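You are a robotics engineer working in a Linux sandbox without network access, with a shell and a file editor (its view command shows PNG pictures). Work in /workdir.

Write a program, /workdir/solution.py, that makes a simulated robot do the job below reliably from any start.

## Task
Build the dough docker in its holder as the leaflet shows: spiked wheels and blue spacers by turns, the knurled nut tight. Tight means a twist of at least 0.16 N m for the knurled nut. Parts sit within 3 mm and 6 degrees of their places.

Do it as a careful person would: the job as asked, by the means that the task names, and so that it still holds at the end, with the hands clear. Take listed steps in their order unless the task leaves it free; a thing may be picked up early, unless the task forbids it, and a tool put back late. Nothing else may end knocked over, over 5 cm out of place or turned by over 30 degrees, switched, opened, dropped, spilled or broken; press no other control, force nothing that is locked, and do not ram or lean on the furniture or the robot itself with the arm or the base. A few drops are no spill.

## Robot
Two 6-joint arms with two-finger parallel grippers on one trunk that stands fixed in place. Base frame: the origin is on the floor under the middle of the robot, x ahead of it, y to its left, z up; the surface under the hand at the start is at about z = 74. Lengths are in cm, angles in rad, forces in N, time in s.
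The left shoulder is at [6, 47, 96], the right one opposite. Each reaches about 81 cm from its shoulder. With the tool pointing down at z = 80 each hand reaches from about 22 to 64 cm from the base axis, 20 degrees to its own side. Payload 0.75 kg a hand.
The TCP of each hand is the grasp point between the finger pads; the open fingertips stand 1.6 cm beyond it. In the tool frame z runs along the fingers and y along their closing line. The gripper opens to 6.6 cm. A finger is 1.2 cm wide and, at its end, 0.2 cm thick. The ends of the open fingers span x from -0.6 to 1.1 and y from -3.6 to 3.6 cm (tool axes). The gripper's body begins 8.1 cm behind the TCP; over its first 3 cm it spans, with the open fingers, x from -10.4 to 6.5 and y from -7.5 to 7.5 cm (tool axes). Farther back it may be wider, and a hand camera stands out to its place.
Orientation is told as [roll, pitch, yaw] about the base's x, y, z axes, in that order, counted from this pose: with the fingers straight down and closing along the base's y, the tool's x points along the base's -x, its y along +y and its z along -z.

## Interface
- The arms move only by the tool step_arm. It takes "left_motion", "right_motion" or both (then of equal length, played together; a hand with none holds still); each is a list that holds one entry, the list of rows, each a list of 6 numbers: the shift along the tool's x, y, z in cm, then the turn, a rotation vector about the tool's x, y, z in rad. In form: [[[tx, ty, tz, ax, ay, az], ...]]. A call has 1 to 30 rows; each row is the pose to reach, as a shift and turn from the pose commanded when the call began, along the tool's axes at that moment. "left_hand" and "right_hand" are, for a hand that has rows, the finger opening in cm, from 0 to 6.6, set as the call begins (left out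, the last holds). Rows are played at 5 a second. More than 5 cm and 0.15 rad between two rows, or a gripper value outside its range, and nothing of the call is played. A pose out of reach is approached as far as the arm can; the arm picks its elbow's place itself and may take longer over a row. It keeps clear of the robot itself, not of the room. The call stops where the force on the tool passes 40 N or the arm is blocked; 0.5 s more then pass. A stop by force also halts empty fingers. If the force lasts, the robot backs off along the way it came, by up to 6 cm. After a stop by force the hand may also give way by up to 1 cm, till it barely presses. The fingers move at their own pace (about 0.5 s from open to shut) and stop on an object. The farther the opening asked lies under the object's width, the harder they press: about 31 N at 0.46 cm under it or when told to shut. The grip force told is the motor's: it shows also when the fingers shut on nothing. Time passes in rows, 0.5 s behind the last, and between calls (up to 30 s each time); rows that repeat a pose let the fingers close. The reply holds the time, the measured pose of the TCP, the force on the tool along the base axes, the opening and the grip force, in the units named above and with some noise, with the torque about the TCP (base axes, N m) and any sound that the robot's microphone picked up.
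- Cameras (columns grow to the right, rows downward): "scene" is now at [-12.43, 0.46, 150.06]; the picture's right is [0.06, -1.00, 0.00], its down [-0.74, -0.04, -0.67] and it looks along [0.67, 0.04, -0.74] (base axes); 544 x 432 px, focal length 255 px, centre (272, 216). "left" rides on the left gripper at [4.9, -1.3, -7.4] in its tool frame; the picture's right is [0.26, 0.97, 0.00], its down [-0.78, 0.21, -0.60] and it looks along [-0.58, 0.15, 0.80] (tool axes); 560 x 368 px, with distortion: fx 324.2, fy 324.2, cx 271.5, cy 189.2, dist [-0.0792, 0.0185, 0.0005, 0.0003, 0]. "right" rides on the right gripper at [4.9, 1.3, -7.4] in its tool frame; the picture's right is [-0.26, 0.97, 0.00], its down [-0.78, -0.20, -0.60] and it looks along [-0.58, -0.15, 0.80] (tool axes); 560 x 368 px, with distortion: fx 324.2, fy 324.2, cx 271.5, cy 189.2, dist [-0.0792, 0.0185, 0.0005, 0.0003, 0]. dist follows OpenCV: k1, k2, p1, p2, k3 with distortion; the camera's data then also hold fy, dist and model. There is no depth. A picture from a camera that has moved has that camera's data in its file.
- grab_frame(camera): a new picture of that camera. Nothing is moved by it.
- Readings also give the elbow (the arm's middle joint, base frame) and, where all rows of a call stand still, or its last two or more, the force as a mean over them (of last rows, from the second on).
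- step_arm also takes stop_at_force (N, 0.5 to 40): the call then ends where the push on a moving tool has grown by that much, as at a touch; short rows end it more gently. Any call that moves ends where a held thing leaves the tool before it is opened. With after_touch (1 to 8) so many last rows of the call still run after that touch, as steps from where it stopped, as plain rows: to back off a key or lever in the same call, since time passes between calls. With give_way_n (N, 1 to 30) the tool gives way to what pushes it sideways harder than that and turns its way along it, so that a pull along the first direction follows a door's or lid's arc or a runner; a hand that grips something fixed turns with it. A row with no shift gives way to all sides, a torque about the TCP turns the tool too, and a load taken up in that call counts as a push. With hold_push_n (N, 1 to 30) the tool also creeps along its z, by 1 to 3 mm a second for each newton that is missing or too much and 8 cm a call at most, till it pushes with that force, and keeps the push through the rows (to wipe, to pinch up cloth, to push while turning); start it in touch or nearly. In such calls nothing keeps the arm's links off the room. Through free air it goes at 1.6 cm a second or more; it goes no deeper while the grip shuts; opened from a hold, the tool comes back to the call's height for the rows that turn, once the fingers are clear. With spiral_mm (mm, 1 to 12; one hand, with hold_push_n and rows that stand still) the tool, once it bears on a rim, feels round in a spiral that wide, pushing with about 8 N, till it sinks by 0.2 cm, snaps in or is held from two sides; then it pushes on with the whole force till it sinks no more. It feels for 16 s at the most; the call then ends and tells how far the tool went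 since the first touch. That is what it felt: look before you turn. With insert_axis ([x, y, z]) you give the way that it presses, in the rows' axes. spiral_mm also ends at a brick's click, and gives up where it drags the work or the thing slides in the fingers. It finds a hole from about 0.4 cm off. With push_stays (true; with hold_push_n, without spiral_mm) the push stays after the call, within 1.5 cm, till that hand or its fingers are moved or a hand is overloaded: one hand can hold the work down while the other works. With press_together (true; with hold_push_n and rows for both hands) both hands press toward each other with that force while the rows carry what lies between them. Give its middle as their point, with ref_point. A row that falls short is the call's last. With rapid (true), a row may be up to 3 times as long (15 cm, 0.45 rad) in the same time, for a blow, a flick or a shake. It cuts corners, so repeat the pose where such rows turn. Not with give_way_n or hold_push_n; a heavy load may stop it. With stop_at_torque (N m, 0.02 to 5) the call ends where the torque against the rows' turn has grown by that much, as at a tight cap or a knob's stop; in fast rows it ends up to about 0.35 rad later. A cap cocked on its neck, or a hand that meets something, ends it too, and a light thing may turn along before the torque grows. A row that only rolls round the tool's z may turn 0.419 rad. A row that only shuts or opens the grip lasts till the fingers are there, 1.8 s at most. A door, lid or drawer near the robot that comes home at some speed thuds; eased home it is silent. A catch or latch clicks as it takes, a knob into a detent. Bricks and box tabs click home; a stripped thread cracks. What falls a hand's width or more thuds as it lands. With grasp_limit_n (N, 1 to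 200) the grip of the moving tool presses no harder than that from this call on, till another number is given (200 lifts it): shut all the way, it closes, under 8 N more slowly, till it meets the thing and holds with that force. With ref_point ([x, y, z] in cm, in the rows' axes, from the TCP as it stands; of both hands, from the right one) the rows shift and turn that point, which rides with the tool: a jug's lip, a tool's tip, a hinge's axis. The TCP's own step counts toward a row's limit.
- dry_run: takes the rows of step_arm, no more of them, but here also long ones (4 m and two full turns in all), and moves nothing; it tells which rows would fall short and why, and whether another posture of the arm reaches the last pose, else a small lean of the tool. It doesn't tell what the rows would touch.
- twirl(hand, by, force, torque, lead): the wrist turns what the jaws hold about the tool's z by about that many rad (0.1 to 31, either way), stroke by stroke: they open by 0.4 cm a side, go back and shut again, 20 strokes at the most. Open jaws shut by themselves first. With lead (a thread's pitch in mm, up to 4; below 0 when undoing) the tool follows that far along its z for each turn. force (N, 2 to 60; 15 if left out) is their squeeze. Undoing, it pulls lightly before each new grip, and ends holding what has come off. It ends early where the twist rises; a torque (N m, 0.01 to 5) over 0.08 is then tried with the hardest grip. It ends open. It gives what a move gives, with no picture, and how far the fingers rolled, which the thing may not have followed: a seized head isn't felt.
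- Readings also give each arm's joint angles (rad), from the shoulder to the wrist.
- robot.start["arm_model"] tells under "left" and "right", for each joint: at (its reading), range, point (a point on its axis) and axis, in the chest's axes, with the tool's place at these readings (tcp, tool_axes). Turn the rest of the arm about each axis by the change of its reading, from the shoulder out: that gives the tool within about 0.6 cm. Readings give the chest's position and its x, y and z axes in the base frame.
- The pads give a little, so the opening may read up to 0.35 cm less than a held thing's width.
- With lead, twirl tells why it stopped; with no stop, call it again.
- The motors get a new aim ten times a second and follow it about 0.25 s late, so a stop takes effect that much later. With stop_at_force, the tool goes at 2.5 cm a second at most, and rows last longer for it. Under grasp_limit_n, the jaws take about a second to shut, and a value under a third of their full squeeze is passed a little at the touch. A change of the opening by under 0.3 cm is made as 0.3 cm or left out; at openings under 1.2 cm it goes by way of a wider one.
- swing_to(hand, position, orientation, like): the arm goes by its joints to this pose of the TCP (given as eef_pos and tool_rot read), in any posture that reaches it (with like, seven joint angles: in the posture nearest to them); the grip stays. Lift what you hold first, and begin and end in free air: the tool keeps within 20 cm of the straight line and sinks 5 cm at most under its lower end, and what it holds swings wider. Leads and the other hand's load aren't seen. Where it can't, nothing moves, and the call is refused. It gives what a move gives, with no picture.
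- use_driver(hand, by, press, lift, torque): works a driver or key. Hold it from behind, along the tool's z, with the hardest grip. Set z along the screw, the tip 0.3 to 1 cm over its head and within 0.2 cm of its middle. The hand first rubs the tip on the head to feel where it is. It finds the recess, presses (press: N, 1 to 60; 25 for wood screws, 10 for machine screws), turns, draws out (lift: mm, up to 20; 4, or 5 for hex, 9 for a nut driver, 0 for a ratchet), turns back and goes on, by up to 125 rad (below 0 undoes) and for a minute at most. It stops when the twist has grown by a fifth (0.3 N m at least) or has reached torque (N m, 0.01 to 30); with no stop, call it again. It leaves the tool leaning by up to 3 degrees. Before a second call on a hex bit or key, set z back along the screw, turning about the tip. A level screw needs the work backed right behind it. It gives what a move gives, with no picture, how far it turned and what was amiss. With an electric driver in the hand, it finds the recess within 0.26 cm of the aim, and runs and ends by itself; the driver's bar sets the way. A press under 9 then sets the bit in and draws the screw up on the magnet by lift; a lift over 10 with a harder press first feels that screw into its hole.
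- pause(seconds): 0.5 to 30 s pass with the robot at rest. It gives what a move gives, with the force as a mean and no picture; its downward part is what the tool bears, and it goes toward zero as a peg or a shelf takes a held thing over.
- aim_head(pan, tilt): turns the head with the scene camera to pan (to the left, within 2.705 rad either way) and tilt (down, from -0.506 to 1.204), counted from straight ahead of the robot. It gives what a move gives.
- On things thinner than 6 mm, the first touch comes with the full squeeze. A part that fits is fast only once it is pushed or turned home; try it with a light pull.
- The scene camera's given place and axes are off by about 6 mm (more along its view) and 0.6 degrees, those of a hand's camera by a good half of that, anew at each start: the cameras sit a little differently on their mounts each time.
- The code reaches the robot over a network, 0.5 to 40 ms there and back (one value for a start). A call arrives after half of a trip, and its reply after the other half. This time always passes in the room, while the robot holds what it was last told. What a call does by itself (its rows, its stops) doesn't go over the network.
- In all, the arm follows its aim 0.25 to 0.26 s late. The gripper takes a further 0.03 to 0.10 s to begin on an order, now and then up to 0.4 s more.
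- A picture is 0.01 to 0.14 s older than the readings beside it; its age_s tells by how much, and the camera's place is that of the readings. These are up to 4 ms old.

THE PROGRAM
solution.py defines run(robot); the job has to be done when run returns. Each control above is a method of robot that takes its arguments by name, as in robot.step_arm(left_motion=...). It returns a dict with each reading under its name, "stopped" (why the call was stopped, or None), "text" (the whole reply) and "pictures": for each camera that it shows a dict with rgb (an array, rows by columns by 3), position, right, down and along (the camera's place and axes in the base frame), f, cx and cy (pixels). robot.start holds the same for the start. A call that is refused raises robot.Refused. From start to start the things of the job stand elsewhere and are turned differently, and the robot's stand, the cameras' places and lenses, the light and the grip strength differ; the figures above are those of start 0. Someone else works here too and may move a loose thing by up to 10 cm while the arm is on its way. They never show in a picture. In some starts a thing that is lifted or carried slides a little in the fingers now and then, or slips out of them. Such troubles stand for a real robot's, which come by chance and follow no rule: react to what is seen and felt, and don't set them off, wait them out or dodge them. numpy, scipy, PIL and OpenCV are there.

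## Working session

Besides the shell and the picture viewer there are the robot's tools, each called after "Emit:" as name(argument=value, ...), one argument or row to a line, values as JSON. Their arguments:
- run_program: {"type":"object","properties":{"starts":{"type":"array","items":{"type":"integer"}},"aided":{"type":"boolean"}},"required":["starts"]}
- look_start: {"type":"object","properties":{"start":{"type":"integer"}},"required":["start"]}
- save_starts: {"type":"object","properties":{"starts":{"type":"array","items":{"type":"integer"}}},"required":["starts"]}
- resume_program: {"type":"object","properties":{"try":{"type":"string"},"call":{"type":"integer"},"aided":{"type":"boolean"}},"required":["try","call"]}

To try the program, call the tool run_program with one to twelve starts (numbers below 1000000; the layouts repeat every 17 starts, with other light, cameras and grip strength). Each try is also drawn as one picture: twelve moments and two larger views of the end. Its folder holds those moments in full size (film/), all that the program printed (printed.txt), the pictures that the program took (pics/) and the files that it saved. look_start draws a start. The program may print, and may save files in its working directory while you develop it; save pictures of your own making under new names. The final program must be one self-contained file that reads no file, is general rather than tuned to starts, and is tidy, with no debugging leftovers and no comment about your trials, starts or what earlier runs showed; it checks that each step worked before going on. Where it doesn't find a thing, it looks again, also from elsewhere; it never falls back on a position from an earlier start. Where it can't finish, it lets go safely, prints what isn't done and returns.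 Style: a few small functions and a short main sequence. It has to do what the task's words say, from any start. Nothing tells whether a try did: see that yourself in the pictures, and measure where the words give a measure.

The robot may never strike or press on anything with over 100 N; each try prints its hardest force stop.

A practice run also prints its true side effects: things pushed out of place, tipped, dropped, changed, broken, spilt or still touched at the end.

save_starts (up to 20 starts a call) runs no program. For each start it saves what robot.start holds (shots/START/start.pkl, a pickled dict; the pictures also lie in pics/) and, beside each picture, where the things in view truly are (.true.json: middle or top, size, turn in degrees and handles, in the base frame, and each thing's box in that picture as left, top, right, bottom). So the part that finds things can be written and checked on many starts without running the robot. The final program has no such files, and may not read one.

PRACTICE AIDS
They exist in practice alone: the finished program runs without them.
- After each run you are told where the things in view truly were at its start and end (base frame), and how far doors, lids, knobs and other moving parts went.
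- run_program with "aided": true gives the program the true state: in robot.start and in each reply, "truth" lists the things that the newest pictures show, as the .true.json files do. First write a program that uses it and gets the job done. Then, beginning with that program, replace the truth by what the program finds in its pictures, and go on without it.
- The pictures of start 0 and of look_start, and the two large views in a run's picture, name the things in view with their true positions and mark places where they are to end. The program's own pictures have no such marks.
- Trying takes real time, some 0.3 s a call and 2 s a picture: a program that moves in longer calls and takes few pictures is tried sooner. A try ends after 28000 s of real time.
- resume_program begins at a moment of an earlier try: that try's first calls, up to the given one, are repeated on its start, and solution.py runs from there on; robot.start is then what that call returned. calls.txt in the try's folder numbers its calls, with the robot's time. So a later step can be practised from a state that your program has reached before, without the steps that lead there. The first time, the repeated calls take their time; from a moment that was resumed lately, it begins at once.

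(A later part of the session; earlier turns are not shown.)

```bash
cd /workdir; cat > tools/p.sh <<'E'
#!/bin/bash
# p.sh run : the printed text without tracebacks
grep -v "^ *File\|^    [a-z~^]\|^ *~\|^Traceback\|^$\|^During" /workdir/runs/$1/printed.txt | cut -c1-${2:-200}
E
chmod +x tools/p.sh; tools/p.sh 035_start7 | grep -v "roll\|sight_nut" 
```

```text
[6 6s]   locate_holder [43.59 -0.66] -94.4 true ([44.3, -0.9, 79.4], -94.0, 0)
[8 14s]   learn_from_holder True {4: 0.93}
[11 25s]   learn_from_holder True {4: 1.0}
[13 28s]   learn_from_holder True {4: 1.0}
[13 28s]   calibrate left [43.78 -1.19] -93.8 true ([44.3, -0.9, 79.4], -94.0, 0)
[16 40s]   learn_from_holder True {4: 0.99}
[19 50s]   learn_from_holder True {4: 1.0}
[21 54s]   learn_from_holder True {4: 0.93}
[21 54s]   calibrate right [44.27 -0.62] -93.5 true ([44.3, -0.9, 79.4], -94.0, 0)
[42 97s]   search True {'wheel': 5, 'spacer': 4, 'nut': 1, 'frame': 1}
[42 97s] == mark find the things
[42 97s] == mark bring_holder
[45 105s]   measure right lean -0.01 frame [ 36.04 -28.43  73.93] moved 0.0 true ([35.9, -29.6, 75.3], -98.0, 88)
[48 111s]   land -0.04 [-0.23 -0.12 -0.04] [-1.0, -2.1, 1.1]
[49 112s]   shut_on 2.6 2.45 22.0
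[51 119s] SETBACK no way to take the frame by its axle @ attempt>set_frame>hand_over>take_top
[53 123s]   locate_holder [43.59 -0.66] -94.4 true ([44.3, -0.9, 79.4], -94.0, 0)
[55 129s]   learn_from_holder True {4: 0.93}
[55 129s]   calibrate left [44.29 -0.68] -93.4 true ([44.3, -0.9, 79.4], -94.0, 0)
[55 129s]   search True {'spacer': 4, 'nut': 1, 'wheel': 5}
[55 129s] == mark bring_holder
[57 139s] SETBACK no way to take the frame by its axle @ attempt>set_frame>hand_over>take_top
[59 143s]   locate_holder [43.59 -0.65] -94.4 true ([44.3, -0.9, 79.4], -94.0, 0)
[61 149s]   learn_from_holder True {4: 0.94}
[61 149s]   calibrate left [44.3  -0.74] -93.4 true ([44.3, -0.9, 79.4], -94.0, 0)
[64 160s]   land -0.03 [-0.18  0.19 -0.03] [-0.1, -0.1, 0.4]
[66 164s]   put_down [30.  39.5]
[82 205s]   search True {'frame': 1, 'spacer': 4, 'nut': 1, 'wheel': 5}
[82 205s] == mark bring_holder
[84 208s]   measure right lean 0.02 frame [ 38.78 -40.74  74.11] moved 0.0 true ([38.3, -41.7, 75.3], -120.0, 88)
[87 214s]   land -0.09 [-0.23 -0.02 -0.09] [-1.9, -0.2, 1.0]
[88 215s]   shut_on 2.6 2.48 22.2
[94 227s]   find_tip [34.06 -9.21 97.52] off [ 0.3   0.1  -0.17] score 0.96
[98 232s]   land -0.01 [ 0.04 -0.03 -0.01] [-2.4, 4.2, -0.5]
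[99 234s]   shut_on 1.0 0.94 22.8
[102 239s]   hand_over 0.63 [ 29.97 -18.1   90.39] ([27.7, -14.9, 89.0], -154.0, 12)
[102 239s] == mark hand_over
[105 244s]   sight_frame {4: 0.8, 8: 0.86} [-0.32  0.04  4.15 -1.08  0.72 -7.57] lean 0.21 seat [44.72  6.84 91.27] ([43.1, -2.0, 87.2], -102.0, 2) None
[107 246s]   sight_frame {4: 0.72, 8: 0.79} [ 0.06 -0.09  3.44 -0.19 -0.03 -1.58] lean 0.22 seat [44.78  6.82 91.34] ([44.0, -2.5, 86.7], -95.0, 1) None
[109 248s]   sight_frame {4: 0.78, 8: 0.65} [-0.24 -0.01  2.47  0.03  0.32  0.63] lean 0.22 seat [44.71  6.85 91.15] ([44.2, -2.3, 85.4], -93.0, 1) None
[111 250s]   sight_frame {4: 0.79, 8: 0.66} [ 0.12  0.04  2.2   0.04 -0.32  0.49] lean 0.22 seat [44.73  6.8  91.2 ] ([44.3, -2.6, 85.3], -93.0, 0) None
[113 252s]   sight_frame {4: 0.76, 8: 0.71} [ 0.04  0.09  2.05  0.12 -0.03  0.08] lean 0.22 seat [44.72  6.82 91.22] ([44.2, -2.5, 85.1], -94.0, 1) None
[115 254s]   sight_frame {4: 0.83, 8: 0.77} [-0.03 -0.08  1.88 -0.15  0.04 -0.38] lean 0.22 seat [44.71  6.8  91.13] ([44.0, -2.5, 84.8], -94.0, 1) None
[116 256s]     sink 0.95 [ 0.4  -0.2   0.95] [-0.1, -0.6, 6.2] ([44.1, -2.7, 84.7], -96.0, 1)
[117 256s]   sight_frame {4: 0.79, 8: 0.76} [ 0.25  0.46  1.62  0.13 -0.15 -2.63] lean 0.24 seat [44.74  6.82 91.16] ([44.1, -2.7, 84.7], -96.0, 1) None
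[119 258s]   sight_frame {4: 0.73, 8: 0.73} [-0.13 -0.1   2.8  -0.63 -0.12 -0.56] lean 0.24 seat [44.72  6.81 91.18] ([44.0, -2.4, 85.8], -94.0, 1) None
[121 260s]   sight_frame {4: 0.79, 8: 0.68} [ 0.22  0.12  1.71  0.11 -0.71  0.4 ] lean 0.25 seat [44.73  6.8  91.16] ([44.3, -2.6, 84.8], -94.0, 0) None
[123 262s]   sight_frame {4: 0.76, 8: 0.68} [ 0.02  0.09  2.23  0.03 -0.   -0.01] lean 0.25 seat [44.74  6.82 91.18] ([44.2, -2.5, 85.3], -94.0, 1) None
[124 264s]     sink 0.29 [ 0.05 -0.01  0.29] [-0.4, 0.9, -0.5] ([44.1, -2.5, 84.1], -94.0, 1)
[125 266s]     sink 0.41 [ 0.06 -0.02  0.41] [0.7, -1.1, -1.6] ([44.1, -2.5, 83.6], -94.0, 1)
[126 266s]   sight_frame {4: 0.79, 8: 0.79} [-0.01  0.06  0.6  -0.09  0.06 -0.5 ] lean 0.25 seat [44.73  6.81 91.17] ([44.1, -2.5, 83.6], -94.0, 1) None
[129 270s]   sight_frame {4: 0.83, 8: 0.79} [-0.05  0.07 -0.05  0.33  0.41 -0.33] lean 0.24 seat [44.75  6.82 91.26] ([44.1, -2.4, 83.2], -94.0, 0) None
[129 270s] == mark set the frame in the holder
[131 275s]   measure left lean 0.44 wheel [50.54 39.74 73.93] moved 0.8 true ([50.8, 39.4, 74.7], 121.0, 0)
[134 278s]   land 0.06 [-0.21 -0.15  0.06] [-1.8, 1.8, 2.1]
[135 280s]   shut_on 5.6 5.36 22.5
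[140 286s]   find_tip [44.73  6.76 91.02] off [-0.02  0.02 -0.18] score 0.91
[143 290s]   bring_over left 0.44 {14: 0.81} [ 0.05 -0.01  1.97] ([44.6, 6.5, 92.5], 60.0, 0) ([44.1, -2.4, 83.2], -94.0, 0)
[144 292s]     sink 0.01 [0.1  0.02 0.01] [-0.1, -0.9, 0.9] 
[145 293s]     sink 0.16 [0.12 0.05 0.16] [0.0, -0.4, 1.6] 
[146 295s]     sink 0.13 [0.11 0.08 0.13] [0.2, -0.2, 1.1] 
[150 299s]   tops_stack True 0.0 ([44.8, 6.5, 79.3], 59.0, 0)
[150 299s] == mark put on wheel 1
[152 302s]   measure left lean 0.45 spacer [33.81 -4.41 73.89] moved 0.2 true ([33.8, -4.6, 74.5], -170.0, 0)
[155 306s]   land -0.06 [-0.06 -0.08 -0.06] [-1.2, 3.2, 1.8]
[156 308s]   shut_on 2.0 1.85 22.3
[161 314s]   find_tip [44.75  6.81 91.1 ] off [ 0.    0.07 -0.1 ] score 0.88
[164 317s]   bring_over left 0.45 {2: 0.99} [-0.11  0.01  1.82] ([44.8, 6.6, 92.4], -139.0, 0) ([44.1, -2.4, 83.2], -94.0, 0)
[165 319s]     sink 0.05 [-0.06  0.    0.05] [0.2, -0.1, 1.0] 
[166 320s]     sink -0.01 [-0.06  0.03 -0.01] [0.7, -0.1, 1.5] 
[167 322s]     sink 0.1 [ 0.03 -0.04  0.1 ] [0.9, 0.4, 0.8] 
[171 326s]   tops_stack True 0.72 ([44.9, 6.6, 80.5], -139.0, 0)
[171 326s] == mark put on spacer 1
[173 332s]   measure left lean 0.45 wheel [45.33 23.28 73.94] moved 0.6 true ([45.5, 23.0, 74.7], 105.0, 0)
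[176 336s]   land 0.04 [ 0.05 -0.12  0.04] [-2.7, 0.9, 1.0]
[177 337s]   shut_on 5.6 5.37 21.8
[182 343s]   find_tip [44.73  6.85 91.04] off [-0.02  0.11 -0.16] score 0.92
[185 347s]   bring_over left 0.45 {14: 0.83} [-0.07  0.    1.85] ([44.8, 6.5, 92.8], 59.0, 1) ([44.1, -2.4, 83.2], -94.0, 0)
[186 348s]     sink 0.05 [ 0.03 -0.04  0.05] [0.5, -0.9, 0.8] 
[187 349s]     sink 0.07 [ 0.03 -0.01  0.07] [1.2, -1.1, 0.8] 
[188 351s]     sink 0.11 [ 0.09 -0.03  0.11] [0.9, 0.2, 1.5] 
[192 355s]   tops_stack True 0.0 ([44.8, 6.5, 81.7], 60.0, 0)
[192 355s] == mark put on wheel 2
[194 359s]   measure left lean 0.2 spacer [31.18  5.49 73.75] moved 0.0 true ([31.2, 5.4, 74.5], -112.0, 0)
[197 362s]   land 0.1 [ 0.1  -0.13  0.1 ] [0.5, -0.1, 0.0]
[198 364s]   shut_on 2.0 1.89 22.7
[203 369s]   find_tip [44.7   6.84 89.6 ] off [-0.05  0.1  -1.6 ] score 0.89
[206 373s]   bring_over left 0.19 {2: 0.97} [0.19 0.03 1.88] ([44.7, 6.7, 90.5], -143.0, 1) ([44.1, -2.4, 83.2], -94.0, 0)
[207 374s]     sink 0.43 [ 0.03 -0.04  0.43] [0.0, 0.8, 1.0] 
[208 376s]     sink 0.31 [-0.03 -0.03  0.31] [1.5, -1.3, 0.4] 
[209 377s]     sink 0.34 [ 0.02 -0.13  0.34] [-0.2, 0.5, 1.7] 
[213 382s]   tops_stack True 0.62 ([44.8, 6.5, 82.9], -143.0, 0)
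[213 382s] == mark put on spacer 2
[215 386s]   measure left lean 0.43 wheel [35.16 24.96 73.97] moved 0.1 true ([35.3, 24.8, 74.7], -51.0, 0)
[218 390s]   land 0.09 [0.01 0.   0.09] [0.3, -0.6, 1.5]
[219 391s]   shut_on 5.6 5.36 22.5
[224 398s]   find_tip [44.75  6.83 91.06] off [ 0.    0.09 -0.14] score 0.9
[227 402s]   bring_over left 0.46 {14: 0.83} [-0.19  0.    1.89] ([44.7, 6.6, 92.7], -151.0, 1) ([44.1, -2.4, 83.2], -94.0, 0)
[228 403s]     sink 0.2 [-0.05 -0.18  0.2 ] [0.0, -0.6, 0.5] 
[229 404s]     sink 0.18 [ 0.02 -0.16  0.18] [-0.1, -1.1, 1.3] 
[230 406s]     sink 0.17 [ 0.01 -0.1   0.17] [0.3, -0.9, 2.1] 
[234 410s]   tops_stack True 0.0 ([44.8, 6.5, 84.1], -151.0, 0)
[234 410s] == mark put on wheel 3
[236 415s]   measure left lean 0.44 spacer [25.55  7.49 73.99] moved 0.1 true ([25.6, 7.4, 74.5], 49.0, 0)
[239 419s]   land -0.11 [-0.08  0.3  -0.11] [-0.6, 1.3, 0.2]
[240 420s]   shut_on 2.0 1.85 22.0
[245 428s]   find_tip [44.71  6.74 91.12] off [-0.04  0.   -0.08] score 0.86
[248 432s]   bring_over left 0.45 {2: 0.96} [-0.43  0.03  1.79] ([44.8, 6.5, 92.5], -72.0, 0) ([44.1, -2.5, 83.2], -94.0, 0)
[249 433s]     sink -0.04 [-0.02 -0.03 -0.04] [-0.8, 0.4, 1.4] 
[250 434s]     sink 0.01 [-0.04  0.04  0.01] [0.4, -0.9, 1.4] 
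[251 436s]     sink 0.1 [-0.03  0.04  0.1 ] [0.9, 0.2, 1.4] 
[255 440s]   tops_stack True 0.72 ([44.8, 6.5, 85.3], -72.0, 0)
[255 440s] == mark put on spacer 3
[257 446s]   measure left lean 0.42 wheel [29.77 39.86 73.98] moved 0.1 true ([30.1, 39.7, 74.7], 137.0, 0)
[260 449s]   land -0.02 [-0.03  0.04 -0.02] [0.0, -0.7, 1.8]
[261 451s]   shut_on 5.6 5.36 22.2
[266 458s]   find_tip [44.73  6.76 91.06] off [-0.02  0.02 -0.14] score 0.92
[269 462s]   bring_over left 0.47 {14: 0.81} [-0.15  0.    1.84] ([45.0, 6.3, 92.8], -1.0, 1) ([44.1, -2.4, 83.2], -94.0, 0)
[270 464s]     sink -0.07 [ 0.09  0.05 -0.07] [-0.1, 0.1, 0.3] 
[271 465s]     sink 0.17 [ 0.08 -0.    0.17] [0.4, 0.3, 1.4] 
[272 467s]     sink 0.3 [ 0.1  -0.01  0.3 ] [0.2, -0.6, 0.4] 
[276 471s]   tops_stack True 0.0 ([44.8, 6.5, 86.5], 0.0, 0)
[276 471s] == mark put on wheel 4
[279 481s]   measure left lean 0.45 spacer [24.45 -1.24 73.62] moved 0.1 true ([24.6, -1.4, 74.5], 175.0, 0)
[283 486s]   land 0.2 [ 0.15 -0.03  0.2 ] [-2.1, 7.4, 9.4]
[284 488s]   shut_on 2.0 1.87 22.1
[289 494s]   find_tip [44.75  6.74 91.08] off [ 0.    0.   -0.12] score 0.92
[292 498s]   bring_over left 0.46 {2: 0.86} [-0.12  0.    1.78] ([44.9, 6.5, 92.3], -131.0, 0) ([44.1, -2.4, 83.2], -94.0, 0)
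[293 499s]     sink 0.21 [ 0.08 -0.04  0.21] [0.2, 0.6, 1.1] 
[294 500s]     sink 0.26 [0.07 0.01 0.26] [-0.5, 0.3, 1.0] 
[295 502s]     sink 0.22 [0.03 0.02 0.22] [0.3, 0.8, 0.6] 
[299 506s]   tops_stack True 0.78 ([44.8, 6.5, 87.6], -131.0, 0)
[299 506s] == mark put on spacer 4
[301 510s]   measure left lean 0.45 wheel [55.19  9.71 73.89] moved 0.0 true ([55.3, 9.4, 74.7], -102.0, 0)
[304 513s]   land -0.02 [ 0.02  0.1  -0.02] [-4.3, 2.5, 0.5]
[305 515s]   shut_on 5.6 5.37 22.2
[310 520s]   find_tip [44.7   6.74 91.04] off [-0.05  0.   -0.16] score 0.89
[313 525s]   bring_over left 0.46 {14: 0.8} [-0.01  0.01  1.87] ([44.7, 6.3, 92.7], -90.0, 1) ([44.1, -2.4, 83.2], -94.0, 0)
[314 526s]     sink 0.02 [-0.01 -0.06  0.02] [-0.1, -0.4, 1.8] 
[315 528s]     sink 0.07 [-0.09  0.02  0.07] [-0.6, -0.2, 0.7] 
[316 528s]     sink -0.13 [-0.12  0.06 -0.13] [-2.3, 1.6, 0.7] 
[320 533s]   tops_stack True 0.0 ([44.7, 6.5, 88.8], -90.0, 0)
[320 533s] == mark put on wheel 5
[322 536s]   measure left lean -0.01 nut [30.32  0.95 74.15] moved 0.1 true ([30.3, 0.8, 74.7], 18.0, 0)
[325 539s]   land 0.12 [ 0.01 -0.1   0.12] [-0.5, 1.6, 0.4]
[326 541s]   shut_on 2.7 2.57 21.8
[331 546s]   find_tip [44.75  6.74 91.08] off [ 0.    0.   -0.12] score 0.68
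[334 550s]   bring_over left -0.01 {2: 0.85} [ 0.27 -0.05  1.84] ([44.7, 6.6, 91.9], 20.0, 0) ([44.1, -2.4, 83.2], -94.0, 0)
[337 572s] == mark put on the nut
[344 578s]   shut_on 2.7 2.53 21.7
[352 591s]   shut_on 2.7 2.55 22.3
[357 602s]   shut_on 2.7 2.57 22.2
[362 612s]   shut_on 2.7 2.58 21.7
[367 622s]   shut_on 2.7 2.6 22.3
[375 635s]   shut_on 2.7 2.6 21.9
[380 646s]   shut_on 2.7 2.58 21.9
[381 648s]   !! step_arm stopped in row 12 (left hand): the torque grew by the amount asked; the commanded pose is now the measured one []
[388 657s]   shut_on 2.7 2.53 22.1
[391 660s]   twist_home True 0.065 [-0.04, 0.05, 0.27, 0.29, 0.32]
[393 663s] == mark tighten the nut
[394 666s] end; real 1669 cpu 67
```

```bash
cd /workdir; tools/p.sh 035_start1 170 | grep -v "roll\|sight_nut\|   sink\|shut_on\|== mark"
```

```text
[6 6s]   locate_holder [39.99 -4.82] 100.3 true ([38.9, -4.6, 79.4], 100.0, 0)
[8 14s]   learn_from_holder True {4: 0.93}
[11 24s]   learn_from_holder True {4: 0.88}
[13 28s]   learn_from_holder True {4: 0.91}
[13 28s]   calibrate left [38.91 -3.77] 99.8 true ([38.9, -4.6, 79.4], 100.0, 0)
[16 38s]   learn_from_holder True {4: 1.0}
[19 48s]   learn_from_holder True {4: 1.0}
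[21 52s]   learn_from_holder False {4: 0.9}
[23 58s]   learn_from_holder True {4: 0.88}
[23 58s]   calibrate right [39.05 -4.17] 100.7 true ([38.9, -4.6, 79.4], 100.0, 0)
[26 64s]   search True {'wheel': 5, 'spacer': 4, 'frame': 1, 'nut': 1}
[26 64s]   plan_pull [-4. 14.  0.] [('wheel', array([34.69, 15.98]))]
[28 72s]   measure left lean 0.01 wheel [34.78 16.09 74.1 ] moved 0.1 true ([35.1, 15.6, 74.7], 93.0, 0)
[31 77s]   land 0.09 [-0.1  -0.02  0.09] [-0.5, 0.9, 0.7]
[36 85s]   land -0.03 [-0.08 -0.08 -0.03] [-2.7, 2.5, 6.4]
[38 89s]   put_down [35.91 30.9 ]
[38 89s]   plan_pull [-4. 14.  0.] []
[38 89s] pull [-2.  7.  0.] [39.05 -4.17] 100.7 true ([38.9, -4.6, 79.4], 100.0, 0)
[44 102s]   land 0.01 [-0.05 -0.1   0.01] [-1.6, -1.9, 0.9]
[52 118s]   learn_from_holder True {4: 0.94}
[52 118s]   calibrate right [36.73  2.46] 101.1 true ([37.2, 2.0, 79.4], 101.0, 0)
[52 118s]   pull [36.73  2.46] 101.1 true ([37.2, 2.0, 79.4], 101.0, 0)
[52 118s]   plan_pull [-4.  6.  0.] []
[52 118s] pull [-4.  6.  0.] [36.73  2.46] 101.1 true ([37.2, 2.0, 79.4], 101.0, 0)
[58 136s]   land 0.35 [0.03 0.25 0.35] [-3.9, -4.7, 9.0]
[66 152s]   learn_from_holder False {4: 1.0}
[69 161s]   learn_from_holder True {4: 0.88}
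[69 161s]   calibrate right [33.71  8.2 ] 98.0 true ([34.0, 7.8, 79.4], 99.0, 0)
[69 161s]   pull [33.71  8.2 ] 98.0 true ([34.0, 7.8, 79.4], 99.0, 0)
[71 166s]   measure right lean 0.23 frame [ 34.71 -34.95  74.24] moved 0.0 true ([34.9, -36.1, 75.3], -81.0, 88)
[74 171s]   land 0.03 [0.18 0.16 0.03] [0.4, -0.1, 1.1]
[77 181s] SETBACK no way to take the frame by its axle @ attempt>set_frame>hand_over>take_top
[80 189s]   locate_holder [35.12  7.95] 97.5 true ([34.0, 7.8, 79.4], 99.0, 0)
[82 194s]   learn_from_holder True {4: 0.88}
[82 194s]   calibrate left [33.51  8.37] 98.6 true ([34.0, 7.8, 79.4], 99.0, 0)
[82 194s]   search True {'wheel': 5, 'spacer': 4, 'nut': 1}
[84 203s] SETBACK no way to take the frame by its axle @ attempt>set_frame>hand_over>take_top
[86 207s]   locate_holder [35.12  7.95] 97.5 true ([34.0, 7.8, 79.4], 99.0, 0)
[88 210s]   learn_from_holder True {4: 0.94}
[88 210s]   calibrate left [33.54  7.94] 98.4 true ([34.0, 7.8, 79.4], 99.0, 0)
[92 219s]   land 0.2 [ 0.33 -0.17  0.2 ] [-1.6, -1.6, 8.6]
[94 223s]   put_down [22.15 24.45]
[108 251s]   search True {'frame': 1, 'spacer': 4, 'nut': 1, 'wheel': 5}
[110 255s]   measure right lean 0.01 frame [ 38.97 -38.24  74.39] moved 1.8 true ([38.2, -38.0, 75.3], 150.0, 88)
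[113 260s]   land 0.13 [ 0.06 -0.    0.13] [-0.2, -0.2, 0.7]
[121 277s]   find_tip [ 33.79   9.61 101.97] off [-0.14  0.46 -0.27] score 0.7
[125 283s]   land -0.08 [-0.03 -0.05 -0.08] [-0.3, 0.2, 0.0]
[129 288s]   hand_over 0.21 [27.36 15.83 93.8 ] ([27.9, 15.4, 93.4], 136.0, 2)
[133 298s]   sight_frame {4: 0.83, 8: 0.7} [-0.39  0.23  4.7  -0.85  0.99  0.01] lean 0.21 seat [34.81  0.68 90.97] ([33.5, 9.0, 87.3], 99.0, 1) None
[135 300s]   sight_frame {4: 0.93, 8: 0.77} [-0.13 -0.21  2.14 -0.05  0.09  0.15] lean 0.21 seat [34.85  0.67 90.92] ([34.0, 9.2, 84.8], 99.0, 0) None
[137 302s]   sight_frame {4: 0.8, 8: 0.69} [ -0.02   0.06   1.35  -0.06   0.1  -17.91] lean 0.22 seat [34.86  0.69 90.92] ([33.8, 9.3, 84.0], 99.0, 1) None
[139 304s]   sight_frame {4: 0.91, 8: 0.77} [ 0.11 -0.42  3.58 -1.97 -0.39 13.39] lean 0.25 seat [34.83  0.73 90.8 ] ([31.9, 8.8, 86.1], 112.0, 2) None
[141 306s]   sight_frame {4: 0.87, 8: 0.7} [ 0.09  0.1   3.53  0.22 -0.4  -0.05] lean 0.25 seat [34.84  0.71 90.96] ([33.8, 9.4, 86.4], 99.0, 0) None
[143 308s]   sight_frame {4: 0.93, 8: 0.7} [-0.26 -0.08  2.19 -0.13  0.16  0.03] lean 0.25 seat [34.87  0.68 90.9 ] ([33.9, 9.1, 84.8], 99.0, 1) None
[145 309s]   sight_frame {4: 0.89, 8: 0.67} [ 0.01  0.03  1.59  0.06  0.14 -0.34] lean 0.25 seat [34.86  0.7  90.96] ([33.8, 9.4, 84.3], 98.0, 1) None
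[147 311s]   sight_frame {4: 0.89, 8: 0.67} [ 0.   -0.08  2.25 -0.23  0.29 -0.05] lean 0.25 seat [34.87  0.7  90.93] ([33.9, 9.4, 84.9], 99.0, 1) None
[150 313s]   sight_frame {4: 0.85, 8: 0.69} [ -0.01  -0.03   0.75   0.03   0.22 -16.94] lean 0.25 seat [34.84  0.67 90.86] ([33.8, 9.4, 83.3], 99.0, 1) None
[153 317s]   sight_frame {4: 0.82, 8: 0.76} [-0.02 -0.01  0.16 -0.41 -0.3  -0.22] lean 0.25 seat [34.87  0.72 90.96] ([33.8, 9.3, 83.2], 99.0, 0) None
[155 321s]   measure left lean 0.45 wheel [43.53 35.33 73.99] moved 1.8 true ([44.0, 35.1, 74.7], 46.0, 0)
[158 325s]   land 0.1 [0.1  0.11 0.1 ] [1.3, 0.0, 2.2]
[164 332s]   find_tip [34.76  0.68 91.23] off [0.12 0.16 0.03] score 0.7
[167 335s]   bring_over left 0.46 {14: 0.85} [0.01 0.   1.93] ([35.2, 0.3, 92.7], 105.0, 1) ([33.8, 9.3, 83.2], 99.0, 0)
[174 344s]   tops_stack True 0.0 ([35.1, 0.4, 79.3], 105.0, 0)
[176 352s]   measure left lean 0.44 spacer [ 26.66 -14.01  73.72] moved 0.1 true ([27.0, -14.2, 74.5], -119.0, 0)
[180 356s]   land 0.26 [ 0.03 -0.14  0.26] [-3.3, 8.5, 6.8]
[186 364s]   find_tip [34.8   0.64 91.32] off [0.16 0.12 0.12] score 0.75
[189 368s]   bring_over left 0.46 {2: 0.84} [-0.28  0.03  1.79] ([35.3, 0.4, 92.5], -119.0, 0) ([33.8, 9.2, 83.2], 99.0, 0)
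[196 377s]   tops_stack True 0.41 ([35.2, 0.3, 80.5], -119.0, 0)
[198 380s]   measure left lean 0.46 wheel [44.48 17.71 74.05] moved 0.1 true ([44.9, 17.5, 74.7], 101.0, 0)
[201 383s]   land -0.03 [ 0.08 -0.17 -0.03] [-1.7, 1.4, 1.3]
[207 389s]   find_tip [34.82  0.64 91.38] off [0.18 0.12 0.18] score 0.68
[210 394s]   bring_over left 0.46 {14: 0.77} [-0.2  -0.    1.72] ([35.4, 0.2, 93.0], 105.0, 2) ([33.8, 9.2, 83.2], 99.0, 0)
[217 403s]   tops_stack True 0.0 ([35.1, 0.3, 81.7], 105.0, 0)
[220 413s]   measure right lean -0.32 spacer [28.25 -6.23 74.02] moved 0.5 true ([28.2, -6.2, 74.5], -13.0, 0)
[224 418s]   land 0.13 [0.04 0.23 0.13] [-0.7, -1.3, 5.5]
[230 426s]   find_tip [34.89  0.4  91.57] off [ 0.24 -0.12  0.37] score 0.63
[233 430s]   bring_over right 0.0 {2: 0.96} [ 0.34 -0.02  1.81] ([34.8, 0.5, 92.3], 29.0, 1) ([33.8, 9.2, 83.2], 99.0, 0)
[240 438s]   tops_stack False 0.12 ([35.1, 0.3, 82.9], 29.0, 0)
[358 659s]   search False {'spacer': 2, 'nut': 1, 'wheel': 3}
[361 664s]   measure left lean 0.44 wheel [36.16 30.57 74.04] moved 0.0 true ([36.5, 30.4, 74.7], 121.0, 0)
[364 668s]   land 0.1 [ 0.03 -0.1   0.1 ] [0.0, -1.0, 0.5]
[370 676s]   find_tip [34.8   0.66 91.32] off [0.16 0.14 0.12] score 0.72
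[373 680s]   bring_over left 0.45 {14: 0.8} [-0.01 -0.01  1.93] ([35.1, 0.3, 92.7], -1.0, 0) ([33.8, 9.2, 83.2], 99.0, 0)
[380 688s]   tops_stack True 0.0 ([35.2, 0.4, 84.1], 0.0, 0)
[383 700s]   measure right lean -0.31 spacer [27.63  5.28 74.23] moved 0.0 true ([27.7, 5.2, 74.5], -3.0, 0)
[386 704s]   land 0.0 [-0.16 -0.13  0.  ] [-2.1, -4.6, 0.9]
[392 710s]   find_tip [34.89  0.38 91.54] off [ 0.25 -0.14  0.34] score 0.67
[395 714s]   bring_over right -0.3 {2: 0.98} [ 0.27 -0.03  1.98] ([34.8, 0.2, 92.4], 24.0, 0) ([33.8, 9.2, 83.2], 99.0, 0)
[397 716s] SETBACK the spacer did not slide onto the axle @ attempt>thread_part
[399 720s]   locate_holder [35.    8.03] 97.2 true ([34.0, 7.8, 79.4], 99.0, 0)
[401 725s]   learn_from_holder True {13: 1.0}
[401 725s]   calibrate left [33.55  8.02] 98.9 true ([34.0, 7.8, 79.4], 99.0, 0)
[401 725s]   search True {'wheel': 2, 'spacer': 1, 'nut': 1}
[406 735s]   find_tip [34.91  0.41 91.52] off [ 0.2  -0.2   0.32] score 0.74
[409 739s]   bring_over right -0.31 {2: 0.98} [ 0.27 -0.03  1.99] ([34.9, 0.1, 92.6], 40.0, 1) ([33.8, 9.2, 83.2], 99.0, 0)
[416 747s]   tops_stack False 0.0 ([35.1, 0.3, 85.3], 41.0, 0)
[547 985s]   search False {'wheel': 2, 'spacer': 1, 'nut': 1}
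[549 988s]   measure left lean 0.66 wheel [22.23 23.75 74.01] moved 0.1 true ([22.5, 23.7, 74.7], 83.0, 0)
[552 992s]   land 0.12 [ 0.05 -0.07  0.12] [1.2, -0.9, 2.0]
[558 1000s]   find_tip [34.78  0.54 91.27] off [ 0.07 -0.07  0.07] score 0.41
[558 1000s] SETBACK the axle's tip is not where it should be @ attempt>thread_part>bring_over>sight_tip
[560 1004s]   locate_holder [35.01  8.05] 97.2 true ([34.0, 7.8, 79.4], 99.0, 0)
[562 1010s]   learn_from_holder True {13: 0.9}
[562 1010s]   calibrate right [33.97  8.27] 99.1 true ([34.0, 7.8, 79.4], 99.0, 0)
[562 1010s]   search True {'wheel': 1, 'spacer': 1, 'nut': 2}
[567 1023s]   find_tip [34.84  0.54 91.35] off [-0.31 -0.32  0.15] score 0.7
[570 1028s]   bring_over left 0.65 {14: 0.79} [-0.27 -0.03  1.7 ] ([35.1, 0.2, 92.9], -151.0, 1) ([33.8, 9.2, 83.2], 99.0, 0)
[577 1036s]   tops_stack True 0.0 ([35.2, 0.4, 86.5], -151.0, 0)
[580 1046s]   measure right lean 0.64 spacer [18.69 -2.22 74.15] moved 0.0 true ([18.9, -2.4, 74.5], 178.0, 0)
[584 1051s]   land 0.17 [ 0.32 -0.06  0.17] [-0.8, -3.6, 5.7]
[590 1058s]   find_tip [34.9   0.38 91.71] off [-0.25 -0.48  0.51] score 0.81
[593 1062s]   bring_over right 0.66 {2: 0.97} [-0.   -0.03  1.93] ([35.2, 0.5, 92.5], 120.0, 0) ([33.8, 9.2, 83.2], 99.0, 0)
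[600 1070s]   tops_stack True 0.53 ([35.2, 0.5, 87.6], 120.0, 0)
[603 1079s]   measure left lean 0.02 wheel [22.07 12.54 74.03] moved 0.2 true ([22.4, 12.5, 74.7], -29.0, 0)
[605 1081s]   !! step_arm None ["left hand out of reach, approached as far as the arm can: row 1 (row 1: the arm would meet the robot's body; short by 1.1 cm and 0.017 ra
[606 1081s]   !! step_arm None ["left hand out of reach, approached as far as the arm can: row 1 (row 1: the arm would meet the robot's body; short by 1.2 cm and 0.017 ra
[607 1082s]   !! step_arm None ["left hand out of reach, approached as far as the arm can: row 1 (row 1: the arm would meet the robot's body; short by 1.0 cm and 0.017 ra
[607 1082s]   land 2.55 [0.02 0.   2.55] [-1.2, 2.0, 1.1]
<run_path>.Unfinished: the fingers did not get hold
    DEV['bench']=b; experiment(b)
                                            ^^^^^^^^^^^^^^^^^^^^^^^^^^^^^^^^^^^
KeyError: 'too many setbacks'
[610 1087s] end; real 2080 cpu 99
```

```bash
cd /workdir; tools/p.sh 035_start2 170 | head -75
```

```text
[6 6s]   locate_holder [37.61  1.71] -89.9 true ([38.0, 1.0, 79.4], -90.0, 0)
[8 14s]   learn_from_holder True {4: 0.97}
[10 17s]   learn_from_holder True {4: 1.0}
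[13 28s]   learn_from_holder True {4: 1.0}
[13 28s]   calibrate left [39.64  1.93] -88.8 true ([38.0, 1.0, 79.4], -90.0, 0)
[16 39s]   learn_from_holder True {4: 1.0}
[19 49s]   learn_from_holder True {4: 1.0}
[21 53s]   learn_from_holder True {4: 0.95}
[21 53s]   calibrate right [38.75  1.07] -89.6 true ([38.0, 1.0, 79.4], -90.0, 0)
[24 61s]   search True {'wheel': 5, 'frame': 1, 'spacer': 4, 'nut': 1}
[24 61s] == mark find the things
[24 61s] == mark bring_holder
[27 67s]   measure right lean 0.0 frame [ 39.2  -24.98  74.02] moved 0.0 true ([38.9, -25.7, 75.3], -72.0, 88)
[30 73s]   land 0.02 [0.04 0.07 0.02] [0.3, -0.3, 0.8]
[31 74s]   shut_on 2.6 2.51 33.3
[33 82s] SETBACK no way to take the frame by its axle @ attempt>set_frame>hand_over>take_top
[35 85s]   locate_holder [37.62  1.7 ] -89.9 true ([38.0, 1.0, 79.4], -90.0, 0)
[37 91s]   learn_from_holder True {4: 0.94}
[37 91s]   calibrate left [38.75  1.08] -89.6 true ([38.0, 1.0, 79.4], -90.0, 0)
[37 91s]   search True {'wheel': 5, 'spacer': 4, 'nut': 2}
[37 91s] == mark bring_holder
[39 101s] SETBACK no way to take the frame by its axle @ attempt>set_frame>hand_over>take_top
[41 105s]   locate_holder [37.61  1.7 ] -89.9 true ([38.0, 1.0, 79.4], -90.0, 0)
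[43 108s]   learn_from_holder True {4: 0.95}
[43 108s]   calibrate left [38.78  1.23] -89.8 true ([38.0, 1.0, 79.4], -90.0, 0)
[46 116s]   land 0.04 [-0.03  0.23  0.04] [-0.2, 0.7, 0.9]
[48 119s]   put_down [49.02 15.8 ]
[58 138s]   search True {'frame': 1, 'nut': 2, 'wheel': 5, 'spacer': 4}
[58 138s] == mark bring_holder
[60 141s]   measure right lean 0.02 frame [ 36.13 -40.82  73.7 ] moved 2.3 true ([34.5, -40.0, 75.3], 150.0, 88)
[63 147s]   land -0.0 [-0.    0.14 -0.  ] [-0.5, 0.5, 1.2]
[64 148s]   shut_on 2.6 2.44 32.5
[67 162s] SETBACK no way to take the frame by its axle @ attempt>set_frame>hand_over>take_top
[70 170s]   locate_holder [37.61  1.71] -89.9 true ([38.0, 1.0, 79.4], -90.0, 0)
[72 176s]   learn_from_holder True {4: 0.93}
[72 176s]   calibrate left [38.68  0.95] -90.1 true ([38.0, 1.0, 79.4], -90.0, 0)
[72 176s]   search True {'wheel': 5, 'spacer': 4, 'nut': 1}
[72 176s] == mark bring_holder
[79 196s]   find_tip [ 31.72   8.8  102.57] off [-1.22 -0.85 -0.48] score 0.62
[83 202s]   land 0.03 [-0.01  0.02  0.03] [2.5, -4.6, 1.0]
[84 203s]   shut_on 1.0 0.91 33.1
[87 208s]   hand_over 0.21 [25.16 15.12 94.58] ([25.2, 15.5, 94.6], 137.0, 7)
[87 208s] == mark hand_over
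[91 221s]   sight_frame {4: 0.99, 8: 0.97} [-0.13 -1.71  4.69 -6.65  1.37  1.1 ] lean 0.09 seat [38.72  8.77 90.98] ([37.3, -0.5, 87.7], -89.0, 7) None
[93 223s]   sight_frame {4: 1.0, 8: 0.91} [-0.05 -0.19  3.25  0.01  0.82  0.52] lean 0.1 seat [38.77  8.78 90.97] ([37.8, -0.4, 86.4], -90.0, 0) None
[95 225s]   sight_frame {4: 1.0, 8: 0.8} [-0.05  0.05  1.96  0.43 -0.    0.44] lean 0.1 seat [38.79  8.74 90.96] ([38.0, -0.3, 85.3], -90.0, 1) None
[96 226s]     sink 0.77 [0.09 0.   0.77] [-0.7, 0.3, 2.0] ([38.0, -0.4, 84.8], -91.0, 1)
[97 226s]   sight_frame {4: 1.0, 8: 0.79} [ 0.1   0.18  1.48  0.29 -0.48 -0.33] lean 0.1 seat [38.77  8.73 90.96] ([38.0, -0.4, 84.8], -91.0, 1) None
[99 228s]   sight_frame {4: 1.0, 8: 0.82} [-0.28 -0.19  1.8  -0.4   0.19 -0.14] lean 0.1 seat [38.77  8.75 90.95] ([37.8, -0.1, 85.1], -91.0, 1) None
[101 229s]   sight_frame {4: 1.0, 8: 0.8} [-0.27 -0.16  1.9  -0.68  0.04 -0.35] lean 0.09 seat [38.75  8.75 90.92] ([37.8, -0.1, 85.1], -91.0, 1) None
[103 231s]   sight_frame {4: 1.0, 8: 0.83} [ 0.08  0.04  2.05  0.31 -0.02 -0.19] lean 0.1 seat [38.77  8.72 90.95] ([37.9, -0.5, 85.3], -91.0, 1) None
[104 232s]     sink 0.78 [ 0.06 -0.2   0.78] [-0.4, -0.9, 4.7] ([38.1, -0.6, 84.8], -91.0, 1)
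[105 232s]   sight_frame {4: 1.0, 8: 0.77} [0.23 0.29 1.47 1.55 0.18 0.61] lean 0.11 seat [38.77  8.72 90.97] ([38.1, -0.6, 84.8], -91.0, 1) None
[107 234s]   sight_frame {4: 1.0, 8: 0.78} [-0.07 -0.1   2.24  0.15  0.63  0.38] lean 0.12 seat [38.79  8.73 90.95] ([37.8, -0.3, 85.5], -91.0, 1) None
[109 235s]   sight_frame {4: 1.0, 8: 0.75} [ 0.19  0.07  2.14  0.12 -0.16  0.2 ] lean 0.11 seat [38.77  8.74 90.97] ([38.0, -0.5, 85.6], -91.0, 2) None
[111 237s]   sight_frame {4: 1.0, 8: 0.77} [-0.06 -0.04  1.94 -0.05  0.12  0.23] lean 0.11 seat [38.76  8.75 90.94] ([37.9, -0.3, 85.3], -91.0, 2) None
[112 238s]     sink 0.54 [ 0.02 -0.02  0.54] [0.1, 0.1, -0.1] ([37.9, -0.3, 84.6], -92.0, 2)
[113 238s]   sight_frame {4: 1.0, 8: 0.74} [-0.01  0.14  1.26  1.37 -0.04  0.23] lean 0.13 seat [38.77  8.7  90.94] ([37.9, -0.3, 84.6], -92.0, 2) None
[115 240s]   sight_frame {4: 1.0, 8: 0.82} [-0.14  0.12  2.24  0.64  0.25  0.14] lean 0.14 seat [38.77  8.75 90.94] ([37.9, -0.2, 85.6], -92.0, 2) None
[117 241s]   sight_frame {4: 1.0, 8: 0.78} [-0.17  0.13  2.28  0.44 -0.14 -0.37] lean 0.14 seat [38.8   8.72 90.95] ([37.9, -0.1, 85.7], -92.0, 3) None
[119 243s]   sight_frame {4: 1.0, 8: 0.76} [-0.14 -0.04  2.01 -0.13  0.05  0.17] lean 0.14 seat [38.74  8.73 90.96] ([37.9, -0.2, 85.4], -92.0, 3) None
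[121 244s]   sight_frame {4: 1.0, 8: 0.72} [ 0.05 -0.04  1.99 -0.11  0.33 -0.03] lean 0.14 seat [38.77  8.74 90.98] ([37.9, -0.4, 85.4], -92.0, 3) None
[122 246s]     sink 0.75 [ 0.22 -0.09  0.75] [3.0, -2.1, 10.8] ([37.9, -0.4, 85.0], -93.0, 4)
[123 246s]   sight_frame {4: 1.0, 8: 0.69} [ 0.16 -0.01  1.43 -0.98 -0.47 -0.76] lean 0.12 seat [38.78  8.73 90.97] ([37.9, -0.4, 85.0], -93.0, 4) None
[125 248s]   sight_frame {4: 1.0, 8: 0.75} [-0.03 -0.19  1.65 -0.65  0.13  0.03] lean 0.12 seat [38.77  8.74 90.95] ([37.8, -0.3, 85.1], -92.0, 3) None
[127 249s]   sight_frame {4: 1.0, 8: 0.69} [-0.08 -0.17  1.73  0.23  0.32  0.61] lean 0.14 seat [38.76  8.72 90.93] ([37.7, -0.3, 85.1], -92.0, 3) None
[129 250s]   sight_frame {4: 1.0, 8: 0.77} [-0.17 -0.29  1.92 -0.61  0.26 -0.07] lean 0.13 seat [38.75  8.7  90.96] ([37.6, -0.2, 85.3], -92.0, 4) None
[131 252s]   sight_frame {4: 1.0, 8: 0.75} [-0.15 -0.21  1.93  0.28  0.45  0.54] lean 0.15 seat [38.76  8.72 90.95] ([37.7, -0.2, 85.4], -92.0, 4) None
[133 254s]   sight_frame {4: 1.0, 8: 0.77} [0.07 0.02 2.13 0.72 0.29 0.73] lean 0.16 seat [38.75  8.71 90.94] ([37.9, -0.4, 85.6], -92.0, 4) None
[134 255s]     sink 0.81 [ 0.41 -0.14  0.81] [0.3, -0.9, 8.6] ([38.0, -0.4, 85.1], -94.0, 5)
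[135 255s]   sight_frame {4: 1.0, 8: 0.69} [ 0.22  0.25  1.46 -0.64 -0.21 -0.65] lean 0.14 seat [38.74  8.75 90.97] ([38.0, -0.4, 85.1], -94.0, 5) None
[137 257s]   sight_frame {4: 0.99, 8: 0.67} [ 0.05  0.16  1.63 -0.32 -0.21 -0.45] lean 0.14 seat [38.76  8.74 90.95] ([37.9, -0.3, 85.2], -94.0, 5) None
[139 258s]   sight_frame {4: 0.98, 8: 0.67} [ 0.06  0.13  1.65 -0.43 -0.02 -0.48] lean 0.13 seat [38.75  8.76 90.95] ([37.9, -0.3, 85.3], -94.0, 5) None
[141 260s]   sight_frame {4: 0.99, 8: 0.67} [ 0.    0.19  1.66 -0.1   0.08 -0.16] lean 0.13 seat [38.74  8.73 90.96] ([38.0, -0.2, 85.2], -93.0, 4) None
[143 261s]   sight_frame {4: 0.99, 8: 0.66} [ 0.05  0.14  1.72  0.05 -0.1  -0.17] lean 0.13 seat [38.79  8.72 90.94] ([37.9, -0.3, 85.3], -93.0, 4) None
```

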